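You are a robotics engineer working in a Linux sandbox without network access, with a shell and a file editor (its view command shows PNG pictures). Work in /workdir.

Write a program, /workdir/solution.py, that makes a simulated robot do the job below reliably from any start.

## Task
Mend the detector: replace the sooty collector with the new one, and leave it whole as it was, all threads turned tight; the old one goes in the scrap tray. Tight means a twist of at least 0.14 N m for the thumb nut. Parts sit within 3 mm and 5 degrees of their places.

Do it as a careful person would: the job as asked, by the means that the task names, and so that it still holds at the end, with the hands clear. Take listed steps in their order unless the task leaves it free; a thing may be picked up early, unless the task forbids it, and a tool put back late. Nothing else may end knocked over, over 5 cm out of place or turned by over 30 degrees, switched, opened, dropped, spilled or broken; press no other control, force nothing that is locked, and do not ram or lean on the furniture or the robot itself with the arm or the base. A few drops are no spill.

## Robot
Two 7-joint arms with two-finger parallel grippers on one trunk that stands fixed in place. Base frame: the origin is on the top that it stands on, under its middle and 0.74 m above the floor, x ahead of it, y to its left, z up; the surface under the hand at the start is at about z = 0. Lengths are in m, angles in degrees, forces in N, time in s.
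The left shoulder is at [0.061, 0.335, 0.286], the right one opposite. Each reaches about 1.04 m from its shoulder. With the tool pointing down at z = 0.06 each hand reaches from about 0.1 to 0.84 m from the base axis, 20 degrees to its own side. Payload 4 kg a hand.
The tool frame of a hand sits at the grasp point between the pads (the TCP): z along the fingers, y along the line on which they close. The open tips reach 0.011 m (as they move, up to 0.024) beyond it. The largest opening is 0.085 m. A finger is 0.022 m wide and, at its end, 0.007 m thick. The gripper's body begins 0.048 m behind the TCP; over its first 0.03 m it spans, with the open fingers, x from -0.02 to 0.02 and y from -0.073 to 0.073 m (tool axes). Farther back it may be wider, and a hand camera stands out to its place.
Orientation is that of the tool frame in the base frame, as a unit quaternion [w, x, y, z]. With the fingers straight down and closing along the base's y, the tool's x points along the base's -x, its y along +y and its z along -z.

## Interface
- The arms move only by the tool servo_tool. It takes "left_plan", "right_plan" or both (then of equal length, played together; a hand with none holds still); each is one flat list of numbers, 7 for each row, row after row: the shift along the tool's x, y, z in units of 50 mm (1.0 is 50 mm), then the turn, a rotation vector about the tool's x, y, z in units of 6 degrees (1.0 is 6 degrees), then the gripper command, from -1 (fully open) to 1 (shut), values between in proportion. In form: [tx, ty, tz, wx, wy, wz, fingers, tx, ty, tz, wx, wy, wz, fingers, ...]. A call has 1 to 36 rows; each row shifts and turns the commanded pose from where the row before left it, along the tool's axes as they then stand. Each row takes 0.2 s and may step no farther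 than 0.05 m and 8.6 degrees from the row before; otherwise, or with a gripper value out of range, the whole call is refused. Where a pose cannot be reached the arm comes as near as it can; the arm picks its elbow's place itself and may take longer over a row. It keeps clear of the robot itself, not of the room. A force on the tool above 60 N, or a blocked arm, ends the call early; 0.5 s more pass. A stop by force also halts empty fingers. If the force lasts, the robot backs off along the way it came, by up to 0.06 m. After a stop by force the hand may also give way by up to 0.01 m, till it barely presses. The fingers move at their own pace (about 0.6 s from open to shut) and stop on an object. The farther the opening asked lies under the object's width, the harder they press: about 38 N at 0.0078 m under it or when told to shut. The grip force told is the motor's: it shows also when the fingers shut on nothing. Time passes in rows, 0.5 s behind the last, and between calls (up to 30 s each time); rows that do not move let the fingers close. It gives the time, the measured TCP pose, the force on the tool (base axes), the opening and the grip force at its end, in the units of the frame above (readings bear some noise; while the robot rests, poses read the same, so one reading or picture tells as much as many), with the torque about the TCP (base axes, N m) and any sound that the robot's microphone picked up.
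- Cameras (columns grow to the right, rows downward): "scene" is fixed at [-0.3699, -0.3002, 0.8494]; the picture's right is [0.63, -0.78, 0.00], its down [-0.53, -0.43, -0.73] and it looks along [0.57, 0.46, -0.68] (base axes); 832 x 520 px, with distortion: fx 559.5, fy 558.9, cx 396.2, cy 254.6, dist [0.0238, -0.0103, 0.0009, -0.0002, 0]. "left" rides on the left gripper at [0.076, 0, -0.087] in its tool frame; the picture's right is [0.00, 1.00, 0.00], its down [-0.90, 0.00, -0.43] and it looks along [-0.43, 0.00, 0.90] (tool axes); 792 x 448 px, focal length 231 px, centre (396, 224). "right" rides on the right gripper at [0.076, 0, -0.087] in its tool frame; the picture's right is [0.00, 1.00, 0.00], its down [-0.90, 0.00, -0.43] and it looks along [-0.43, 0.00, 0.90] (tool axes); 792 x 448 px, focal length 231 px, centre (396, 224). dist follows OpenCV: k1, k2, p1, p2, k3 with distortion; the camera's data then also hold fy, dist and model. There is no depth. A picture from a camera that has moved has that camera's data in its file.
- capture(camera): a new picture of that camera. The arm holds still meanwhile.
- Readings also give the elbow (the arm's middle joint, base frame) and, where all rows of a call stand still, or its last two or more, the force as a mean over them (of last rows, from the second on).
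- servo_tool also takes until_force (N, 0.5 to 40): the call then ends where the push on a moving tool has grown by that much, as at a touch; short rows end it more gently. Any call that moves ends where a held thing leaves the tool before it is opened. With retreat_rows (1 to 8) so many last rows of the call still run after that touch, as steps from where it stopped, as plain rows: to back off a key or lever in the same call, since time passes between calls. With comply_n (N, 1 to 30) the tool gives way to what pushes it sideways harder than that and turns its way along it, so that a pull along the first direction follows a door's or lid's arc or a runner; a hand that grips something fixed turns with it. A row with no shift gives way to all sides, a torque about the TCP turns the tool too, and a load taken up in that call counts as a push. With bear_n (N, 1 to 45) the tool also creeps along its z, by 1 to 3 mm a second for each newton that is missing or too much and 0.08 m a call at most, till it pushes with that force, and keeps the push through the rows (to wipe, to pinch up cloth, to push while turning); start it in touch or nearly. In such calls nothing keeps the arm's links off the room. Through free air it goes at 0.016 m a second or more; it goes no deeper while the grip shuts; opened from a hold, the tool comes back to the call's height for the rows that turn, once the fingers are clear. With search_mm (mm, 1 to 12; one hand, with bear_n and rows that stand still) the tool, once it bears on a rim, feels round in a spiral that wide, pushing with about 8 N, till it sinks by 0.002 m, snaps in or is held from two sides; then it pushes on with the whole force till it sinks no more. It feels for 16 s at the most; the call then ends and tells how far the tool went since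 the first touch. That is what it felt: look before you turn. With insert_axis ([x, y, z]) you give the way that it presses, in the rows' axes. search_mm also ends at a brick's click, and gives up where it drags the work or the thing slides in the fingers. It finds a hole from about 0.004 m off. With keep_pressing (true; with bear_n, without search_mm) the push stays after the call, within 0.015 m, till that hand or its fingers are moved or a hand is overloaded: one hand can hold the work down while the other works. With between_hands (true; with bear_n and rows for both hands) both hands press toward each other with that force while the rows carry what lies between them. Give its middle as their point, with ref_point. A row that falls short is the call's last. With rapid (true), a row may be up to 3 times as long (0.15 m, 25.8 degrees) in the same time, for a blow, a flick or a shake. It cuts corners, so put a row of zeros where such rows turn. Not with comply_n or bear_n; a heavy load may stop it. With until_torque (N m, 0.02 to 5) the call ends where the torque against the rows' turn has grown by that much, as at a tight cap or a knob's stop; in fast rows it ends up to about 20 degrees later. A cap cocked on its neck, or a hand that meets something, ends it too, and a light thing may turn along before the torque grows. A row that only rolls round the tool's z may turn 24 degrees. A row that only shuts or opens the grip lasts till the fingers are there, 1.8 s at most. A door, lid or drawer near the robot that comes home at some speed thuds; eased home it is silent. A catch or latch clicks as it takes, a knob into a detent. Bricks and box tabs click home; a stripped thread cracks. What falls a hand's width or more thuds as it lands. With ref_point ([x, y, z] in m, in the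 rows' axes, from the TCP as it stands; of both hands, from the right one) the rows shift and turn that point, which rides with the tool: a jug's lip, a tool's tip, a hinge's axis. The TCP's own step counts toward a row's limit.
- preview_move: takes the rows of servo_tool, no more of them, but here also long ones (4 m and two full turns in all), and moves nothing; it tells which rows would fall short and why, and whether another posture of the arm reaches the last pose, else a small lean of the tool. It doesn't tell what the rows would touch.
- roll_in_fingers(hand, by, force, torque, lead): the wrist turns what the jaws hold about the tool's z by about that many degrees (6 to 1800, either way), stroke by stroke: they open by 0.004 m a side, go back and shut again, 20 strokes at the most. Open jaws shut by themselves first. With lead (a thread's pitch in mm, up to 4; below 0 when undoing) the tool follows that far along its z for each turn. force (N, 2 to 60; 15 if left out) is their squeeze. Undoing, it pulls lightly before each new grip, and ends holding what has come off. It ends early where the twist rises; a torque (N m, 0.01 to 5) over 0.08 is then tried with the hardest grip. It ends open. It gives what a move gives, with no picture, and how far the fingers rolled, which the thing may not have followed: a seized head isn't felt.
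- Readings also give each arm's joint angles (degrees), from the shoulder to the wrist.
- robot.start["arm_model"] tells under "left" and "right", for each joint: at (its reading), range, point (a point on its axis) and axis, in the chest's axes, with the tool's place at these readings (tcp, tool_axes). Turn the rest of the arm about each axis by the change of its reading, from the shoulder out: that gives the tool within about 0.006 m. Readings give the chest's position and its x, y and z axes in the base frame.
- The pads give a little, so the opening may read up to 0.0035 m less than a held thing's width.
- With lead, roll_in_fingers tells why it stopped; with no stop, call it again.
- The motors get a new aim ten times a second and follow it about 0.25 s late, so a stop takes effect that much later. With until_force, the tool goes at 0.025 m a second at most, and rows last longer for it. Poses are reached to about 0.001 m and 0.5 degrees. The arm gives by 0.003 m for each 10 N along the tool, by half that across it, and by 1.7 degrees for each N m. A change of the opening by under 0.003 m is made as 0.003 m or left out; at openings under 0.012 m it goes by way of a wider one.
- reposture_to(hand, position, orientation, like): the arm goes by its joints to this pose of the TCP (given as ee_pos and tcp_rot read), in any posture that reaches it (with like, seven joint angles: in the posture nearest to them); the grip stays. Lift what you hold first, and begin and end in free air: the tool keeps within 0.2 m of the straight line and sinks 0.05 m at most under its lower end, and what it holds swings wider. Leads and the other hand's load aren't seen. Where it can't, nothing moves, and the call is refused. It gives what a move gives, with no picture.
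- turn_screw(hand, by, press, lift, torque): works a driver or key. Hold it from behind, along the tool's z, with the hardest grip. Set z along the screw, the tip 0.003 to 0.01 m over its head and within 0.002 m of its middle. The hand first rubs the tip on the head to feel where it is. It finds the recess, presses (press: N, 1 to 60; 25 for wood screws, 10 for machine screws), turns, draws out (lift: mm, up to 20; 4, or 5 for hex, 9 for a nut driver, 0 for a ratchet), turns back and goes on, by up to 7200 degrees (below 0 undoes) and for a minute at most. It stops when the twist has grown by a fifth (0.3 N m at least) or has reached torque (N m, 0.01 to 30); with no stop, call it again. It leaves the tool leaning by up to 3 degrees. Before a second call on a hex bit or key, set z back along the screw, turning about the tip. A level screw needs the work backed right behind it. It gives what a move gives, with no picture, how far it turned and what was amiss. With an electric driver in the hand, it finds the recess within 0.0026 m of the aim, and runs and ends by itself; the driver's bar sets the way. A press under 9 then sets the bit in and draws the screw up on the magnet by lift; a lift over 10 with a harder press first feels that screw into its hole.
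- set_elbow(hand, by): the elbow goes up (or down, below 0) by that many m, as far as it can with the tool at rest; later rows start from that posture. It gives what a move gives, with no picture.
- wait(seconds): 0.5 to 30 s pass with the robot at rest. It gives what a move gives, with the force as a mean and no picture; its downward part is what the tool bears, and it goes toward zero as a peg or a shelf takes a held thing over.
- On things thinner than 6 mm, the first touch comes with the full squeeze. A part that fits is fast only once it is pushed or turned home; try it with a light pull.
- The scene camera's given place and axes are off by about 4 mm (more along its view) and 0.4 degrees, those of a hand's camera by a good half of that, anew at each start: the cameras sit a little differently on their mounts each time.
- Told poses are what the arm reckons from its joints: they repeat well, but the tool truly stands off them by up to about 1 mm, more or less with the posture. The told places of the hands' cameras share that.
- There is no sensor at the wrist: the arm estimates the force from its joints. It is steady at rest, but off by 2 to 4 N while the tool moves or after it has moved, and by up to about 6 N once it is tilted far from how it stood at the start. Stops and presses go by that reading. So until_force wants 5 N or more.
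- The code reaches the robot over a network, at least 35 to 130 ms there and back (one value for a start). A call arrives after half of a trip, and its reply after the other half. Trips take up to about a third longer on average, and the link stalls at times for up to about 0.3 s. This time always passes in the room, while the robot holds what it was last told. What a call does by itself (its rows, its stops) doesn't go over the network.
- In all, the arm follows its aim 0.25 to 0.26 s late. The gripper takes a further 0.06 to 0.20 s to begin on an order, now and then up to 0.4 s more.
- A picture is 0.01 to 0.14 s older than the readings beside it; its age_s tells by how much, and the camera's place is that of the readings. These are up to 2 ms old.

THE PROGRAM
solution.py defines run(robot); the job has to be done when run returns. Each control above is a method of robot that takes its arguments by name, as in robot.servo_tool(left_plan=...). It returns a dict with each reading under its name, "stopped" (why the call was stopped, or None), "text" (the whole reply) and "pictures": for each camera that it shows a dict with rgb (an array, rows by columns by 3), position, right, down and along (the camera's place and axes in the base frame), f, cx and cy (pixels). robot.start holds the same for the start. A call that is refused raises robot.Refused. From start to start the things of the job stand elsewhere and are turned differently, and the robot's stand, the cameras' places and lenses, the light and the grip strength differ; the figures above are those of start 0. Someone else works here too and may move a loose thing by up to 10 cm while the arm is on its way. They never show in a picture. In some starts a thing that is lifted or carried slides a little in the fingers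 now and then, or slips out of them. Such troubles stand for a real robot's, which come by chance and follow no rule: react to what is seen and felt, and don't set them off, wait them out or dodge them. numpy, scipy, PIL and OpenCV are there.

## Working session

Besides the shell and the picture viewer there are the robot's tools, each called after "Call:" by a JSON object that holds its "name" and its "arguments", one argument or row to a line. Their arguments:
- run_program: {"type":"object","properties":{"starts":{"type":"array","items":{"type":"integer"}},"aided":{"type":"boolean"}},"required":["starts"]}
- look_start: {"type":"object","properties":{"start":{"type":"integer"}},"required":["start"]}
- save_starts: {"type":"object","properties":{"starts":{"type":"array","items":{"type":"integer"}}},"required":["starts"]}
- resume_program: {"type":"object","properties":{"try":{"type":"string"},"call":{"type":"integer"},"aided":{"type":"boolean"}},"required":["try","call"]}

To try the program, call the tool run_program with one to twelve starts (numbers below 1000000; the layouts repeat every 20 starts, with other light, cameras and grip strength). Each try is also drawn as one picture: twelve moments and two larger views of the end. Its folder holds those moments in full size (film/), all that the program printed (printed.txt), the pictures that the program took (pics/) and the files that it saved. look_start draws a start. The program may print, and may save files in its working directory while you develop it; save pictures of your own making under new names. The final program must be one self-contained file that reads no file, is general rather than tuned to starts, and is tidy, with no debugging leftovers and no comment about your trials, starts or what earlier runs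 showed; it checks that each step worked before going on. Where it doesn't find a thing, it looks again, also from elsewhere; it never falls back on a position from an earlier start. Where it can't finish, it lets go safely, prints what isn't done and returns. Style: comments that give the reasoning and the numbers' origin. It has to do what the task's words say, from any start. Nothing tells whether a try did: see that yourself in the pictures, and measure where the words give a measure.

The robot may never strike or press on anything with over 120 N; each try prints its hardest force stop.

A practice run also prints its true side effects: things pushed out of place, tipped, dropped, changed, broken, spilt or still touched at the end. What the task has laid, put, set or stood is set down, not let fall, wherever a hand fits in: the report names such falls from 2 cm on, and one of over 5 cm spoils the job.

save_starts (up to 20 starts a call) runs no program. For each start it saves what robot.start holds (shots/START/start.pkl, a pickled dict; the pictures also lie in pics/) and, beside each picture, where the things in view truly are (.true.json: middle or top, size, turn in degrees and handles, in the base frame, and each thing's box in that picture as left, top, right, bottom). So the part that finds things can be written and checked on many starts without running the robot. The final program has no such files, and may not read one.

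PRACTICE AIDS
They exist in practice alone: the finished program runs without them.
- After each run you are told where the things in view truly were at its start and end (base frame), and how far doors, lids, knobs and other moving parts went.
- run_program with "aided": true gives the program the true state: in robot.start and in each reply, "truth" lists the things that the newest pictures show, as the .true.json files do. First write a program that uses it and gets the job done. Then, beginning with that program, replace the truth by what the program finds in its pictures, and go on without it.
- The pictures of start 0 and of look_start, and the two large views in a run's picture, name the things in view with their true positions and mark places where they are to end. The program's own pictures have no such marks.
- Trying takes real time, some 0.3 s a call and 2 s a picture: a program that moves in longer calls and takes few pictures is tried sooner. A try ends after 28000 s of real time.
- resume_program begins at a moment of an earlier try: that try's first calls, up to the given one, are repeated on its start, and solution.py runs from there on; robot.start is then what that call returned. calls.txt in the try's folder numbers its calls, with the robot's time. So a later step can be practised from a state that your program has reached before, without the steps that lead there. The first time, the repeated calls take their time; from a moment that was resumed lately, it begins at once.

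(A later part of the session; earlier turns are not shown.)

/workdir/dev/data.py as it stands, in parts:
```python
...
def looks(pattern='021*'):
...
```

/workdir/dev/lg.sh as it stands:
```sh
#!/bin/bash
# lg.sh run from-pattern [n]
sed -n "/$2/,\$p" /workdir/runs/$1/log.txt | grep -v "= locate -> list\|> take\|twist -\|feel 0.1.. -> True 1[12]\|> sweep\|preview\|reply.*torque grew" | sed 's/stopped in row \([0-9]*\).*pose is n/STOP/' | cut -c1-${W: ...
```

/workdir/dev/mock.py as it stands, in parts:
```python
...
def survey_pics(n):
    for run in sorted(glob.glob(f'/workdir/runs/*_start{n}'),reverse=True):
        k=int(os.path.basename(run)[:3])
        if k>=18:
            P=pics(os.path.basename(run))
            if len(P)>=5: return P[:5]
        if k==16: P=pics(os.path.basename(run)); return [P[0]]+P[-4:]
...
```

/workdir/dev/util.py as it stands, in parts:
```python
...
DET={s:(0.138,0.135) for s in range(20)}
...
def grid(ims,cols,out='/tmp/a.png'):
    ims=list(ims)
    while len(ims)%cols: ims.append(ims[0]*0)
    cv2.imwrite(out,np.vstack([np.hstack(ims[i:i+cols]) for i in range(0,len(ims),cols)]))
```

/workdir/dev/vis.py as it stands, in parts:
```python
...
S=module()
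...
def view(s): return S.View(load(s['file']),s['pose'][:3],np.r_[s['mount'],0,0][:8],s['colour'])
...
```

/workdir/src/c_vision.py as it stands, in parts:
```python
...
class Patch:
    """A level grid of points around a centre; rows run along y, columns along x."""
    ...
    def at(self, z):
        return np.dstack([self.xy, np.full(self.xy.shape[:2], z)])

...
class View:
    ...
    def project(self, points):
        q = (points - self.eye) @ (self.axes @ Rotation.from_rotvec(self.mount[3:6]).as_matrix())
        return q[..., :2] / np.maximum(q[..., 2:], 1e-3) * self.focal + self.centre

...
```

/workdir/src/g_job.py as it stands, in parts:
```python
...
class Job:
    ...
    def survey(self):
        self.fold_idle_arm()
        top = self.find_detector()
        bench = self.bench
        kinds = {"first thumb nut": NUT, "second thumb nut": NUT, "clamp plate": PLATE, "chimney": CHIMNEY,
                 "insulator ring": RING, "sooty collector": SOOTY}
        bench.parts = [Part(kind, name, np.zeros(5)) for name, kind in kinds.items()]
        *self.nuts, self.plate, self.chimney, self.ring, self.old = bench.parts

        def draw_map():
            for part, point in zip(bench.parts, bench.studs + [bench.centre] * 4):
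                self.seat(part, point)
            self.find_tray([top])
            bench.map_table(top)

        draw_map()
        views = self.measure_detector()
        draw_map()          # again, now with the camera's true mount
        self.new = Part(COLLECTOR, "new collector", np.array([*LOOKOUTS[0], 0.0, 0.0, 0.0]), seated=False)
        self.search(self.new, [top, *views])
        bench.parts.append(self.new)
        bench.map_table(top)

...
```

```bash
cd /workdir && for s in 0 8 12 15; do echo "== $s"; grep -A1 "DROP\|RECOV\|= sight -> True\|! approach Lost\|= grip\|= set_down" runs/030_start$s/log.txt | grep -v "^--\|STEP\|> \(search\|withdraw\|carry\|park\|confirm\)\|= feel\|= approach\|< confirm\|! carry\|= fit\|= locate" | awk '/^ +T /{printf " %s\n",$0;next}{printf "\n%s",$0}' | sed 's/  */ /g; s/thumb\[0.[01]38, 0.185, 0.097\]y-90.0t0//; s/first thumb nut/nut/' | grep -v '^$' | cut -c1-170 | awk '{k=$0; sub(/^[0-9]+ t=[0-9]+/,"",k); if(!(k in S)){S[k]=1; print}}' | head -48; done
```

```text
== 0
29 t=56 = sight -> True new collector [0.1152 0.0471 0.0000 0.0 0.0] T new c[0.115, 0.047, 0.022]y-99.0t0 
95 t=184 RECOVERED nut T  thumb[0.138, 0.085, 0.125]y-2.0t1
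99 t=191 DROPPED nut [0.2594 0.1798 0.1415 -0.1 -0.2]
139 t=262 = sight -> True nut [0.3196 0.2266 0.0110 150.0 90.0] T  thumb[0.313, 0.23, 0.011]y-120.0t90 
140 t=265 DROPFAIL found no clear way to the nut T  thumb[0.313, 0.23, 0.011]y-120.0t90
159 t=295 = sight -> True new collector [0.1150 0.0470 -0.0000 0.0 0.0] T new c[0.115, 0.047, 0.022]y-99.0t0 
165 t=304 = grip -> None 15.600 [0.0003 0.0000 0.0393] 0.231 0.000 True 
166 t=306 RECOVERED new collector T new c[0.115, 0.047, 0.056]y-100.0t0
172 t=318 DROPPED new collector [0.1572 0.2259 0.1548 60.3 0.4]
189 t=344 = sight -> True new collector [0.1955 0.3618 0.0145 80.0 98.5] T new c[0.197, 0.384, 0.011]y177.0t98 
194 t=352 = sight -> True new collector [0.1963 0.3615 0.0145 90.0 98.5] T new c[0.197, 0.384, 0.011]y177.0t98 
198 t=360 = grip -> None 16.000 [0.0279 0.0000 0.0069] -110.268 98.500 False 
201 t=370 ! approach Lost 
201 t=370 ! park Lost 
213 t=395 = sight -> True new collector [0.1753 0.2868 0.0145 250.0 98.5] T new c[0.166, 0.267, 0.011]y-29.0t98 
222 t=410 = grip -> None 16.000 [0.0298 0.0000 0.0159] -92.435 98.500 False 
237 t=436 = sight -> True new collector [0.2424 0.3074 0.0145 230.0 98.5] T new c[0.229, 0.291, 0.011]y-47.0t98 
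242 t=446 = sight -> True new collector [0.2434 0.3074 0.0145 230.0 98.5] T new c[0.229, 0.291, 0.011]y-47.0t98 
246 t=453 = grip -> None 15.600 [0.0290 0.0000 0.0100] -98.756 98.500 False 
252 t=469 = set_down [0.2260 0.3088 0.0246 -90.0 -0.3] -> None [0.2259 0.3098 0.0745 -89.6 -0.4] 
252 t=469 > take new collector 0.000
257 t=475 = sight -> True new collector [0.2271 0.3371 0.0145 270.0 98.5] T new c[0.226, 0.316, 0.011]y-6.0t98 
261 t=483 = grip -> None 16.000 [0.0162 0.0000 0.0391] -44.681 0.000 False 
268 t=526 = set_down [0.1860 0.3182 0.0391 120.0 -44.7] -> None [0.1858 0.3181 0.0903 120.0 -44.9] 
273 t=532 = sight -> True new collector [0.1777 0.3331 -0.0000 120.0 0.0] T new c[0.178, 0.333, 0.022]y-107.0t0 
279 t=540 = grip -> None 15.600 [0.0030 0.0000 0.0393] -5.920 0.000 False 
285 t=564 = set_down [0.2260 0.2509 0.0394 90.0 -5.9] -> None [0.2257 0.2512 0.0901 89.8 -6.2] 
290 t=569 = sight -> True new collector [0.2259 0.2521 -0.0000 74.8 0.0] T new c[0.226, 0.252, 0.022]y-153.0t0 
296 t=577 = grip -> None 16.000 [0.0004 0.0000 0.0394] -0.295 0.000 True 
297 t=580 RECOVERED new collector T new c[0.226, 0.252, 0.056]y-153.0t1
311 t=597 = sight -> True new collector [0.2258 0.2509 0.0000 0.0 0.0] T new c[0.226, 0.251, 0.022]y-141.0t0 
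316 t=608 = sight -> True new collector [0.2259 0.2512 -0.0000 0.0 0.0] T new c[0.226, 0.251, 0.022]y-141.0t0 
322 t=616 = grip -> None 15.200 [-0.0003 0.0000 0.0392] 0.114 0.000 True 
323 t=618 RECOVERED new collector T new c[0.226, 0.251, 0.056]y-141.0t0
328 t=632 = set_down [0.0497 0.1400 0.0392 0.0 0.1] -> None [0.0496 0.1400 0.0892 0.1 0.1] 
332 t=636 = sight -> True new collector [0.0496 0.1403 -0.0000 0.1 0.0] T new c[0.05, 0.14, 0.022]y-141.0t0 
338 t=644 = grip -> None 15.600 [-0.0005 0.0000 0.0388] 0.229 0.000 True 
339 t=646 RECOVERED new collector T new c[0.05, 0.14, 0.056]y-141.0t0
343 t=653 DROPPED new collector [0.1738 0.0394 0.1544 0.3 0.3]
355 t=670 = sight -> True new collector [0.2512 0.0325 0.0145 170.0 98.5] T new c[0.231, 0.04, 0.011]y-100.0t98 
360 t=680 = sight -> True new collector [0.2512 0.0355 0.0145 170.0 98.5] T new c[0.231, 0.04, 0.011]y-100.0t98 
364 t=687 = grip -> None 16.000 [-0.0289 0.0000 0.0088] 104.924 -98.500 False 
370 t=707 = set_down [0.2420 -0.1860 0.0265 90.0 6.4] -> None [0.2420 -0.1861 0.0768 89.8 6.2] 
375 t=716 = sight -> True new collector [0.2419 -0.1584 0.0145 270.0 98.5] T new c[0.242, -0.179, 0.011]y0.0t98 
379 t=724 = grip -> None 16.000 [0.0109 0.0000 0.0424] -32.289 0.000 False 
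448 t=774 = set_down [0.2833 -0.2484 0.0417 -60.0 -32.3] -> None [0.2834 -0.2471 0.1285 -411.1 -32.5] 
453 t=780 = sight -> True new collector [0.2925 -0.2586 0.0000 -411.2 0.0] T new c[0.292, -0.259, 0.022]y39.0t0 
459 t=788 = grip -> None 16.000 [-0.0032 0.0000 0.0407] 5.902 0.000 False 
== 8
29 t=58 = sight -> True new collector [0.2304 0.2396 -0.0000 0.0 0.0] T new c[0.231, 0.239, 0.022]y154.0t0 
95 t=184 RECOVERED nut T  thumb[0.138, 0.085, 0.125]y2.0t1
99 t=189 DROPPED nut [0.1332 0.0186 0.1410 -29.9 -0.1]
115 t=208 = sight -> True nut [0.1297 -0.2023 0.0150 90.0 90.0] T  thumb[0.13, -0.195, 0.015]y3.0t90 
116 t=211 DROPFAIL found no clear way to the nut T  thumb[0.13, -0.195, 0.015]y3.0t90
135 t=242 = sight -> True new collector [0.2297 0.2394 -0.0000 0.0 0.0] T new c[0.231, 0.239, 0.022]y154.0t0 
141 t=250 = grip -> None 16.000 [-0.0006 0.0000 0.0389] 0.000 0.000 True 
142 t=252 RECOVERED new collector T new c[0.231, 0.239, 0.025]y169.0t0
144 t=253 ! approach Lost 
164 t=282 = sight -> True new collector [0.2869 0.2892 0.0145 40.0 98.5] T new c[0.304, 0.303, 0.011]y126.0t98 
173 t=295 = grip -> None 16.000 [-0.0290 0.0000 0.0092] 104.494 -98.500 False 
179 t=314 = set_down [0.2580 0.1142 0.0267 -90.0 6.0] -> None [0.2576 0.1138 0.0767 -90.2 6.0] 
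179 t=314 > take new collector 0.000
184 t=319 = sight -> True new collector [0.2583 0.0855 0.0145 90.0 98.5] T new c[0.259, 0.107, 0.011]y174.0t98 
188 t=326 = grip -> None 16.000 [-0.0234 0.0000 0.0336] 62.424 -0.000 False 
194 t=369 = set_down [0.2580 0.1370 0.0363 -90.0 62.4] -> None [0.2572 0.1363 0.0872 -90.0 62.5] 
199 t=375 = sight -> True new collector [0.2578 0.1561 -0.0000 -90.2 0.0] T new c[0.258, 0.156, 0.022]y-144.0t0 
205 t=383 = grip -> None 16.000 [-0.0001 0.0000 0.0389] 0.081 0.000 True 
206 t=385 RECOVERED new collector T new c[0.26, 0.157, 0.057]y-144.0t0
211 t=392 = set_down [0.2580 0.1401 0.0389 -90.0 0.1] -> None [0.2578 0.1399 0.0891 -90.0 0.4] 
216 t=397 = sight -> True new collector [0.2577 0.1403 -0.0000 -90.0 0.0] T new c[0.258, 0.14, 0.022]y-144.0t0 
222 t=405 = grip -> None 16.000 [0.0004 0.0000 0.0383] -0.324 0.000 True 
223 t=407 RECOVERED new collector T new c[0.259, 0.141, 0.057]y-144.0t0
227 t=412 DROPPED new collector [0.2142 0.1671 0.1536 -90.0 0.1]
247 t=445 = sight -> True new collector [0.2969 0.1717 0.0145 110.0 98.5] T new c[0.29, 0.192, 0.011]y-156.0t98 
256 t=459 = grip -> None 16.000 [-0.0296 0.0000 0.0108] 98.312 -98.500 False 
262 t=476 = set_down [0.2580 0.1159 0.0252 -90.0 -0.2] -> None [0.2574 0.1167 0.0748 -90.3 -0.2] 
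267 t=481 = sight -> True new collector [0.2585 0.0873 0.0145 90.0 98.5] T new c[0.259, 0.108, 0.011]y-180.0t98 
271 t=488 = grip -> None 16.000 [-0.0241 0.0000 0.0320] 62.912 -0.000 False 
277 t=530 = set_down [0.2580 0.1385 0.0360 -90.0 62.9] -> None [0.2587 0.1380 0.0880 -89.7 62.9] 
282 t=536 = sight -> True new collector [0.2581 0.1558 -0.0000 -90.2 0.0] T new c[0.259, 0.156, 0.022]y-180.0t0 
288 t=544 = grip -> None 16.000 [-0.0002 0.0000 0.0392] 0.080 0.000 True 
289 t=546 RECOVERED new collector T new c[0.259, 0.156, 0.057]y-180.0t0
294 t=554 = set_down [0.2580 0.1402 0.0392 -90.0 0.1] -> None [0.2576 0.1403 0.0888 -90.0 0.1] 
299 t=558 = sight -> True new collector [0.2574 0.1401 -0.0000 -90.0 0.0] T new c[0.258, 0.14, 0.022]y-179.0t0 
305 t=566 = grip -> None 16.000 [-0.0002 0.0000 0.0393] -0.324 0.000 True 
306 t=568 RECOVERED new collector T new c[0.258, 0.14, 0.057]y-179.0t0
310 t=576 DROPPED new collector [0.0216 0.1527 0.1534 -90.0 -0.2]
322 t=591 = sight -> True new collector [0.0514 0.1498 -0.0000 0.0 0.0] T new c[0.052, 0.15, 0.022]y-179.0t0 
327 t=598 = sight -> True new collector [0.0517 0.1494 -0.0000 0.0 0.0] T new c[0.052, 0.15, 0.022]y-179.0t0 
333 t=606 = grip -> None 15.200 [-0.0004 0.0000 0.0400] 0.114 0.000 True 
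334 t=608 RECOVERED new collector T new c[0.052, 0.15, 0.057]y-179.0t0
339 t=621 = set_down [0.2577 0.1722 0.0400 -30.0 0.1] -> None [0.2585 0.1715 0.0899 -30.2 0.3] 
== 12
29 t=60 = sight -> True new collector [0.0668 0.2411 -0.0000 0.0 0.0] T new c[0.066, 0.241, 0.022]y-53.0t0 
95 t=183 RECOVERED nut T  thumb[0.137, 0.085, 0.125]y3.0t1
103 t=196 DROPPED nut [0.2641 0.1292 0.1411 0.0 0.1]
115 t=213 = sight -> True nut [0.2415 0.1312 -0.0000 140.0 0.0] T  thumb[0.242, 0.131, 0.007]y21.0t0 
120 t=221 = sight -> True nut [0.2416 0.1309 -0.0000 140.0 0.0] T  thumb[0.242, 0.131, 0.007]y21.0t0 
126 t=229 = grip -> None 21.200 [-0.0007 0.0000 0.0265] 0.103 0.000 True 
127 t=231 RECOVERED nut T  thumb[0.241, 0.131, 0.024]y21.0t0
132 t=238 = set_down [0.2425 0.1403 0.0265 -150.0 0.1] -> None [0.2431 0.1401 0.0769 -150.2 0.0] 
136 t=241 = sight -> True nut [0.2420 0.1401 -0.0000 134.8 0.0] T  thumb[0.242, 0.14, 0.007]y16.0t0 
142 t=249 = grip -> None 21.200 [-0.0002 0.0000 0.0267] -0.081 0.000 True 
143 t=251 RECOVERED nut T  thumb[0.242, 0.141, 0.024]y15.0t1
147 t=258 DROPPED nut [0.1194 0.0214 0.1415 -150.2 0.3]
187 t=330 = sight -> True nut [-0.0020 -0.1564 -0.0000 100.0 0.0] T  thumb[-0.002, -0.157, 0.007]y-115.0t180 
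192 t=340 = sight -> True nut [-0.0020 -0.1574 0.0140 100.0 180.0] T  thumb[-0.002, -0.157, 0.007]y-115.0t180 
200 t=351 = sight -> True nut [-0.0028 -0.1564 -0.0000 100.0 0.0] T  thumb[-0.002, -0.157, 0.007]y-115.0t180 
226 t=387 = sight -> True nut [-0.0231 -0.1674 -0.0000 0.0 0.0] T  thumb[-0.023, -0.168, 0.007]y-113.0t180 
226 t=387 DROPFAIL found no clear way to the nut T  thumb[-0.023, -0.168, 0.007]y-113.0t180
263 t=420 = sight -> True new collector [0.0662 0.2412 -0.0000 0.0 0.0] T new c[0.066, 0.241, 0.022]y-53.0t0 
269 t=428 = grip -> None 15.500 [-0.0109 0.0000 0.0438] 36.097 0.000 False 
270 t=430 RECOVERED new collector T new c[0.067, 0.242, 0.055]y-54.0t1
274 t=436 DROPPED new collector [0.1504 0.2358 0.1573 -119.7 35.9]
294 t=473 = sight -> True new collector [0.1146 0.2958 0.0145 330.0 98.5] T new c[0.134, 0.285, 0.011]y-117.0t98 
314 t=481 DROPFAIL found no clear way to the new collector T new c[0.134, 0.285, 0.011]y-117.0t98
== 15
29 t=58 = sight -> True new collector [0.1625 0.0900 0.0000 0.0 0.0] T new c[0.162, 0.089, 0.022]y103.0t0 
155 t=242 RECOVERED nut T  thumb[0.039, 0.084, 0.126]y1.0t1
159 t=248 DROPPED nut [0.1456 0.0890 0.1414 -59.7 -0.1]
171 t=264 = sight -> True nut [0.0923 0.0571 -0.0000 100.0 0.0] T  thumb[0.093, 0.057, 0.007]y-79.0t0 
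176 t=273 = sight -> True nut [0.0927 0.0572 0.0000 100.0 0.0] T  thumb[0.093, 0.057, 0.007]y-79.0t0 
182 t=281 = grip -> None 22.100 [0.0013 0.0000 0.0277] -6.050 0.000 False 
188 t=301 = set_down [0.1317 0.2040 0.0277 -180.0 -6.0] -> None [0.1311 0.2036 0.0775 -180.5 -5.8] 
188 t=301 > take nut 0.000
193 t=306 = sight -> True nut [0.1301 0.2037 0.0000 90.0 0.0] T  thumb[0.13, 0.203, 0.007]y-89.0t0 
199 t=314 = grip -> None 22.100 [-0.0002 0.0000 0.0271] 0.229 0.000 True 
200 t=316 RECOVERED nut T  thumb[0.13, 0.204, 0.024]y-89.0t0
205 t=322 = set_down [0.1300 0.2040 0.0271 -180.0 0.2] -> None [0.1300 0.2035 0.0769 -179.9 0.2] 
210 t=327 = sight -> True nut [0.1311 0.2042 0.0000 90.1 0.0] T  thumb[0.131, 0.204, 0.007]y-89.0t0 
216 t=335 = grip -> None 22.100 [0.0004 0.0000 0.0263] -0.114 0.000 True 
217 t=337 RECOVERED nut T  thumb[0.131, 0.204, 0.024]y-89.0t1
221 t=345 DROPPED nut [0.0935 0.0690 0.1408 -60.3 -0.1]
233 t=362 = sight -> True nut [0.0931 0.0686 -0.0000 0.0 0.0] T  thumb[0.093, 0.068, 0.007]y34.0t0 
238 t=374 = sight -> True nut [0.0934 0.0687 -0.0000 0.0 0.0] T  thumb[0.093, 0.068, 0.007]y34.0t0 
244 t=382 = grip -> None 22.100 [-0.0023 0.0000 0.0290] 17.945 0.000 False 
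250 t=403 = set_down [0.1528 0.1720 0.0283 0.0 17.9] -> None [0.1530 0.1722 0.0788 0.0 17.9] 
255 t=411 = sight -> True nut [0.1462 0.1736 0.0000 0.0 0.0] T  thumb[0.146, 0.173, 0.007]y34.0t0 
261 t=419 = grip -> None 21.600 [0.0001 0.0000 0.0252] -0.106 0.000 True 
262 t=420 RECOVERED nut T  thumb[0.146, 0.173, 0.024]y34.0t2
267 t=428 = set_down [0.1300 0.2040 0.0252 -120.0 -0.1] -> None [0.1301 0.2041 0.0754 -120.0 -0.1] 
271 t=431 = sight -> True nut [0.1294 0.2034 -0.0000 15.1 0.0] T  thumb[0.129, 0.203, 0.007]y48.0t0 
277 t=439 = grip -> None 21.100 [0.0005 0.0000 0.0261] -0.115 0.000 True 
278 t=441 RECOVERED nut T  thumb[0.13, 0.203, 0.025]y46.0t1
282 t=446 DROPPED nut [0.1514 0.1221 0.1413 -119.9 -0.1]
330 t=526 DROPFAIL could not find the nut T  thumb[0.24, -0.475, 0.006]y12.0t17
337 t=545 = sight -> True new collector [0.1696 0.0897 -0.0000 0.0 0.0] T new c[0.17, 0.089, 0.022]y75.0t0 
341 t=551 = sight -> True new collector [0.1696 0.0895 -0.0000 0.0 0.0] T new c[0.17, 0.089, 0.022]y75.0t0 
347 t=559 = grip -> None 15.200 [0.0005 0.0000 0.0381] 0.115 0.000 True 
348 t=561 RECOVERED new collector T new c[0.17, 0.091, 0.056]y74.0t0
358 t=575 DROPPED new collector [0.1317 0.2285 0.1537 -0.1 0.2]
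370 t=592 = sight -> True new collector [0.1143 0.2113 0.0000 0.0 0.0] T new c[0.115, 0.211, 0.022]y66.0t0 
375 t=601 = sight -> True new collector [0.1143 0.2114 0.0000 0.0 0.0] T new c[0.115, 0.211, 0.022]y66.0t0 
381 t=609 = grip -> None 15.700 [0.0005 0.0000 0.0390] -0.227 0.000 True 
382 t=611 RECOVERED new collector T new c[0.114, 0.211, 0.057]y65.0t0
387 t=620 = set_down [0.1457 0.1878 0.0390 -150.0 -0.2] -> None [0.1460 0.1882 0.0896 -149.7 -0.3] 
392 t=624 = sight -> True new collector [0.1463 0.1877 0.0000 45.3 0.0] T new c[0.147, 0.188, 0.022]y110.0t0 
398 t=632 = grip -> None 15.700 [-0.0001 0.0000 0.0395] -0.141 0.000 True 
399 t=635 RECOVERED new collector T new c[0.146, 0.188, 0.057]y110.0t0
403 t=640 DROPPED new collector [0.1730 0.1419 0.1539 -150.2 -0.1]
439 t=696 = sight -> True new collector [0.2442 0.2009 0.0145 210.0 98.5] T new c[0.226, 0.19, 0.011]y128.0t98 
440 t=699 DROPFAIL found no clear way to the new collector T new c[0.226, 0.19, 0.011]y128.0t98
```

```bash
cd /workdir && sed -n 80,140p dev/mock.py; sed -i 's/        if k>=18:/        if k>=18 and k not in (25,26,27):/' dev/mock.py; W=200 dev/lg.sh 030_start12 '^294 ' 8; grep -A6 "^29[5-9] " runs/030_start12/log.txt | grep preview | cut -c1-250 | head -5; cat > /tmp/rect.py <<'E'
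import sys; sys.path.insert(0,'/workdir/dev')
from vis import *
ims=[]
L=looks('029_start3')+looks('029_start4')+looks('028_start10')+looks('030_start8')
def rect(v,c,z,half=0.11):
    p=S.Patch(c,half,0.0005); uv=np.float32(v.project(p.at(z))); im=cv2.remap(np.clip(v.rgb*130,0,255).astype(np.uint8)[:,:,::-1].copy(),uv[...,0],uv[...,1],cv2.INTER_CUBIC)
    for k in range(-10,11):
        q=int(half/0.0005+k*20); im[q,::4]=(0,0,255) if k%5==0 else (0,160,0); im[::4,q]=(0,0,255) if k%5==0 else (0,160,0)
    return im
out=[]
for s in L:
    c=np.array(DET[int(s['run'].split('start')[1])]); e=s['told']
    if 0.045<e[0]-c[0]<0.075 and abs(e[1]-c[1])<0.05 and e[2]<0.22 and len(out)<3: out.append((s,c,0.015))
for s in L:
    c=np.array(DET[int(s['run'].split('start')[1])]); e=s['told']
    if abs(e[0]-c[0])<0.04 and 0.08<abs(e[1]-c[1])<0.13 and e[2]<0.26 and len(out)<6: out.append((s,c,0.003))
for s,c,z in out: print(s['run'],s['n'],(s['told']-[*c,0]).round(3),z); ims.append(rect(view(s),c,z))
grid(ims,3)
E
python /tmp/rect.py
```

```text
    ap=job.approach
    def approach(*a,**k):
        p=ap(*a,**k)
        if verbose: print('     ->',None if p is None else (round(p.cost,1),p.pose.round(3).tolist(),p.tilt))
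        return p
    job.approach=approach
    try:
        for i,(name,step) in enumerate(job.steps()):
            if verbose: print('  ',name)
            if alter: alter(i,job)
            step()
            if i==0:
                S.fit=lambda views,kind,place,**k:(np.array(place),1.0); S.vanished=lambda *a:False
                job.find_tray=lambda view=None:None
                patch_after_survey(r,job)
        print(n,'OK',f'sim {r.rows*0.2:.0f}s previews {r.previews} bad {r.bad} cpu {time.time()-t0:.0f}',job.parked)
    except S.Failure as e: print(n,'FAIL',name,e)
    finally: S.fit,S.vanished=saved
    return job
def patch_after_survey(r,job):
    g=job.grip; job.parked=[]
    def grip(part,*a): r.width=part.kind.width; return g(part,*a)
    job.grip=grip
    sd=job.set_down
    def set_down(pose):
        part=job.load.part; sd(pose); job.parked.append((part.name[:7],*part.place[:2].round(2).tolist())+((int(part.place[4]),) if part.place[4] else ()))
    job.set_down=set_down
    sw=job.sweep
    def sweep(p):
        o=sw(p); print('     sweep',o[0].round(3),o[1]) if V else None; r.width=0.0216; return o
    job.sweep=sweep
    feel=job.hand.feel
    def f(z,force=6,step=0.003,over=None):
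        if job.load and z<job.hand.pose[2] and over is not None: feel(over[2],force,step,over); return True
        return feel(z,force,step,over)
    job.hand.feel=f
    def tighten(nut,pose,span,ease=0): job.hand.twist(span); job.hand.wind_back(pose,0.03); job.back_off(S.NUT); return True
    job.tighten=tighten
    job.load_stray=lambda low:0.0
V=False
def picture(job,out):
    b=job.bench; h=np.maximum(b.known_heights(),b.unknown)
    im=np.dstack([np.clip(h*2000,0,255),b.bare*120,np.clip(b.unknown*900,0,255)]).astype(np.uint8)
    return cv2.flip(cv2.transpose(im),-1)[60:420]
if __name__=='__main__':
    V='-v' in sys.argv; ims=[]
    for n in [int(a) for a in sys.argv[1:] if a!='-v'] or range(20):
        job=play(n,V)
        if job: im=picture(job,None).copy(); cv2.putText(im,str(n),(5,20),0,0.7,(255,255,255),2); ims.append(im)
    grid(ims,min(4,len(ims)))
294 t=473       = locate -> ((0.492 [0.1146 0.2958 0.0145 330.0 98.5])) 
294 t=473       = sight -> True new collector [0.1146 0.2958 0.0145 330.0 98.5] 
          T new c[0.134, 0.285, 0.011]y-117.0t98 
294 t=473     < confirm -> (True (V V)) 
314 t=481     = approach -> None 
314 t=481     = approach -> None 
314 t=481     ! reach_for Failure found no clear way to the new collector
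314 t=481   ! take Failure found no clear way to the new collector
296 t=476        preview right hand would fall short: row 3, 4, 5, 6, 7 (row 3: the arm would meet the robot's body ; short by 0.002 m and 6.0 degrees; no clear posture reaches the last pose from here; it d
297 t=476        preview right hand would fall short: row 8, 9, 10, 11, 12, 13 (row 8: the arm would meet the other  arm; short by 0.038 m and 0.0 degrees; no clear posture reaches the last pose from here; 
298 t=476        preview right hand would fall short: row 3, 4, 5, 6, 7 (row 3: the arm would meet the robot's body ; short by 0.002 m and 10.0 degrees; no clear posture reaches the last pose from here; it 
299 t=476        preview right hand would fall short: row 8, 9, 10, 11, 12, 13 (row 8: the arm would meet the other  arm; short by 0.048 m and 0.0 degrees; no clear posture reaches the last pose from here; 
300 t=476        preview right hand would fall short: row 3, 4, 5, 6, 7 (row 3: the arm would meet the robot's body ; short by 0.005 m and 10.0 degrees; no clear posture reaches the last pose from here; it 
029_start4 242 [0.068 0.014 0.176] 0.015
029_start4 246 [0.068 0.012 0.126] 0.015
028_start10 479 [ 0.055 -0.05   0.195] 0.015
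029_start3 221 [0.002 0.094 0.208] 0.003
029_start3 284 [ 0.024 -0.129  0.163] 0.003
029_start3 288 [ 0.024 -0.129  0.113] 0.003
```

View /tmp/a.png

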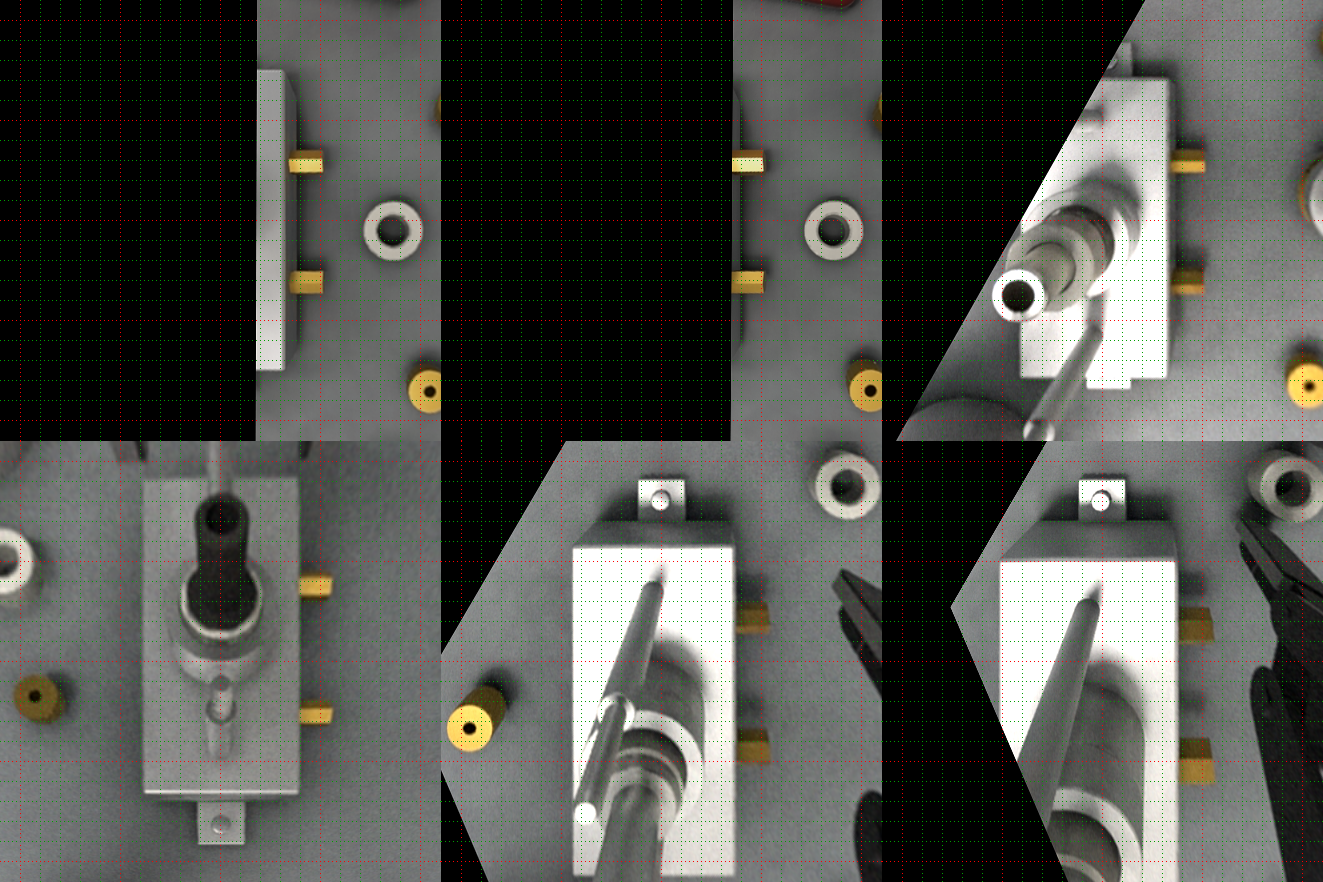

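```bash
cd /workdir; wc -l src/*.py; cat build.sh; cat src/a_head.py src/b_parts.py
```

```text
   59 src/a_head.py
   66 src/b_parts.py
  367 src/c_vision.py
  172 src/d_hand.py
  184 src/e_bench.py
  103 src/f_grasp.py
  639 src/g_job.py
 1590 total
#!/bin/bash
cd /workdir; cat src/[a-g]_*.py "$@" > solution.py; python -m py_compile solution.py && wc -l solution.py
"""Replace the sooty collector of the flame detector and put the detector together again.

From the bottom up the detector is: base, lower insulator ring, collector, upper ring, chimney,
clamp plate and two thumb nuts. One hand takes it apart down to the collector, stands the parts on
bare table, sets the old collector into the scrap tray and builds the stack up again on the new one.
All places come from the camera on that hand. Lengths are in m and angles in degrees.
"""
from contextlib import suppress
from dataclasses import dataclass, field, replace
from functools import cached_property, lru_cache
from itertools import product
from typing import NamedTuple

import cv2
import numpy as np
from scipy import ndimage
from scipy.optimize import least_squares
from scipy.spatial.transform import Rotation

UP = np.array([0.0, 0.0, 1.0])


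class Failure(Exception):
    """A step that could not be done; the text says which."""


class Lost(Exception):
    """The part is not, or no longer, between the fingers."""


def turn(yaw, tilt=0.0):
    """The rotation by `tilt` about y and then by `yaw` about z: it leans z toward that yaw."""
    (cy, ct), (sy, st) = np.cos(np.radians([yaw, tilt])), np.sin(np.radians([yaw, tilt]))
    return np.array([[cy * ct, -sy, cy * st], [sy * ct, cy, sy * st], [-st, 0.0, ct]])


def heading(degrees):
    """The level unit vectors at these angles from the base's x."""
    a = np.radians(degrees)
    return np.stack([np.cos(a), np.sin(a), np.zeros_like(a)], axis=-1)


def wrap(degrees, period=360.0):
    return (degrees + period / 2) % period - period / 2


def unit(vectors):
    return vectors / np.maximum(np.linalg.norm(vectors, axis=-1, keepdims=True), 1e-12)


def raised(pose, z):
    """The same point, place or pose at another height."""
    return np.r_[pose[:2], z, pose[3:]]


def apart(a, b):
    """The distance of two points as seen from above."""
    return float(np.hypot(a[0] - b[0], a[1] - b[1]))


# ------------------------------------------------------------------------------------------------
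# The parts. Sizes were measured with the hand camera and the jaws; heights count from a part's foot.
# A part's place is (x, y, z, yaw, tilt): the middle of its foot, and how its axis leans.
# ------------------------------------------------------------------------------------------------

@dataclass(frozen=True)
class Kind:
    sections: tuple    # coaxial cylinders as (radius, from, to); the jaws hold the last
    width: float       # what the jaws read when they hold it upright
    reach: float       # how far below its top the fingertips may go, short of a shoulder or the table
    seat: float        # the height of its foot when it is in place on the detector
    channel: str       # the colour channel in which its top stands out
    rims: tuple = ()   # the edges of its top face: (radius, 1 if brighter outward, -1 if darker, 0 if either)
    foot_bore: float = 0.0
    tilts: tuple = (0.0,)   # at which it can rest: on its foot, on two of its edges, on its top
    polished: bool = False

    @property
    def height(self):
        return max(top for _, _, top in self.sections)

    @property
    def radius(self):
        return max(radius for radius, _, _ in self.sections)

    @property
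    def lid(self):
        """Its top face alone, for where the rest is hidden."""
        face = (self.rims[1][0], self.height - 0.001, self.height)
        return replace(self, sections=(face,), foot_bore=0.0, polished=False)

    def span(self, tilt):
        """How far it reaches below and above the middle of its foot at a tilt."""
        side, _, up = turn(0, tilt)[:, 2]
        corners = [h * up + s * radius * side for radius, *ends in self.sections for h in ends for s in (-1, 1)]
        return -min(corners), max(corners)

    def resting(self, spot, yaw=0.0, tilt=0.0):
        """Its place when it rests with its middle over a spot (x, y, z) of a level face."""
        back = self.height / 2 * turn(yaw, tilt)[:2, 2]
        return np.array([*(spot[:2] - back), spot[2] + self.span(tilt)[0], yaw, tilt])

    def spot(self, place):
        """The reverse of `resting`."""
        ahead = self.height / 2 * turn(*place[3:])[:2, 2]
        return np.array([*(place[:2] + ahead), place[2] - self.span(place[4])[0]])


NUT = Kind(((0.006, 0, 0.006), (0.011, 0.004, 0.014)), width=0.0216, reach=0.0115, seat=0.090,
           channel="warm", rims=((0.0032, 1), (0.0105, -1)), foot_bore=0.0034, tilts=(0.0, 40.0, 90.0, 180.0))
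PLATE = Kind(((0.021, 0, 0.010),), width=0.042, reach=0.0095, seat=0.080, channel="brass")
CHIMNEY = Kind(((0.022, 0, 0.030), (0.014, 0.020, 0.066)), width=0.028, reach=0.032, seat=0.050,
               channel="grey", rims=((0.0094, 1), (0.013, 0)), foot_bore=0.017, tilts=(0.0, 90.0, 102.5, 180.0))
RING = Kind(((0.015, 0, 0.014),), width=0.0292, reach=0.012, seat=0.059,
            channel="grey", rims=((0.0082, 1), (0.0149, -1)), foot_bore=0.0082, tilts=(0.0, 90.0))
SOOTY = Kind(((0.013, 0.008, 0.011), (0.008, 0, 0.044)), width=0.0152, reach=0.029, seat=0.048,
             channel="grey", rims=((0.00485, 1), (0.0076, 1)), foot_bore=0.005, tilts=(0.0, 98.5, 180.0))
COLLECTOR = replace(SOOTY, rims=((0.00485, 1), (0.0072, 0)), polished=True)

PLATE_SIZE = np.array([0.128, 0.042])       # its "radius" above is half its width
BLOCK_SIZE, BLOCK_TOP = np.array([0.140, 0.064]), 0.030
STUD_OFFSET = 0.050       # each stud from the detector's axis
NUT_LOOSE = 0.096         # the foot of a nut that is off its thread and rests on the stud's plain tip
TRAY_SIZE, TRAY_RIM, TRAY_FLOOR = np.array([0.130, 0.100]), 0.026, 0.004
```

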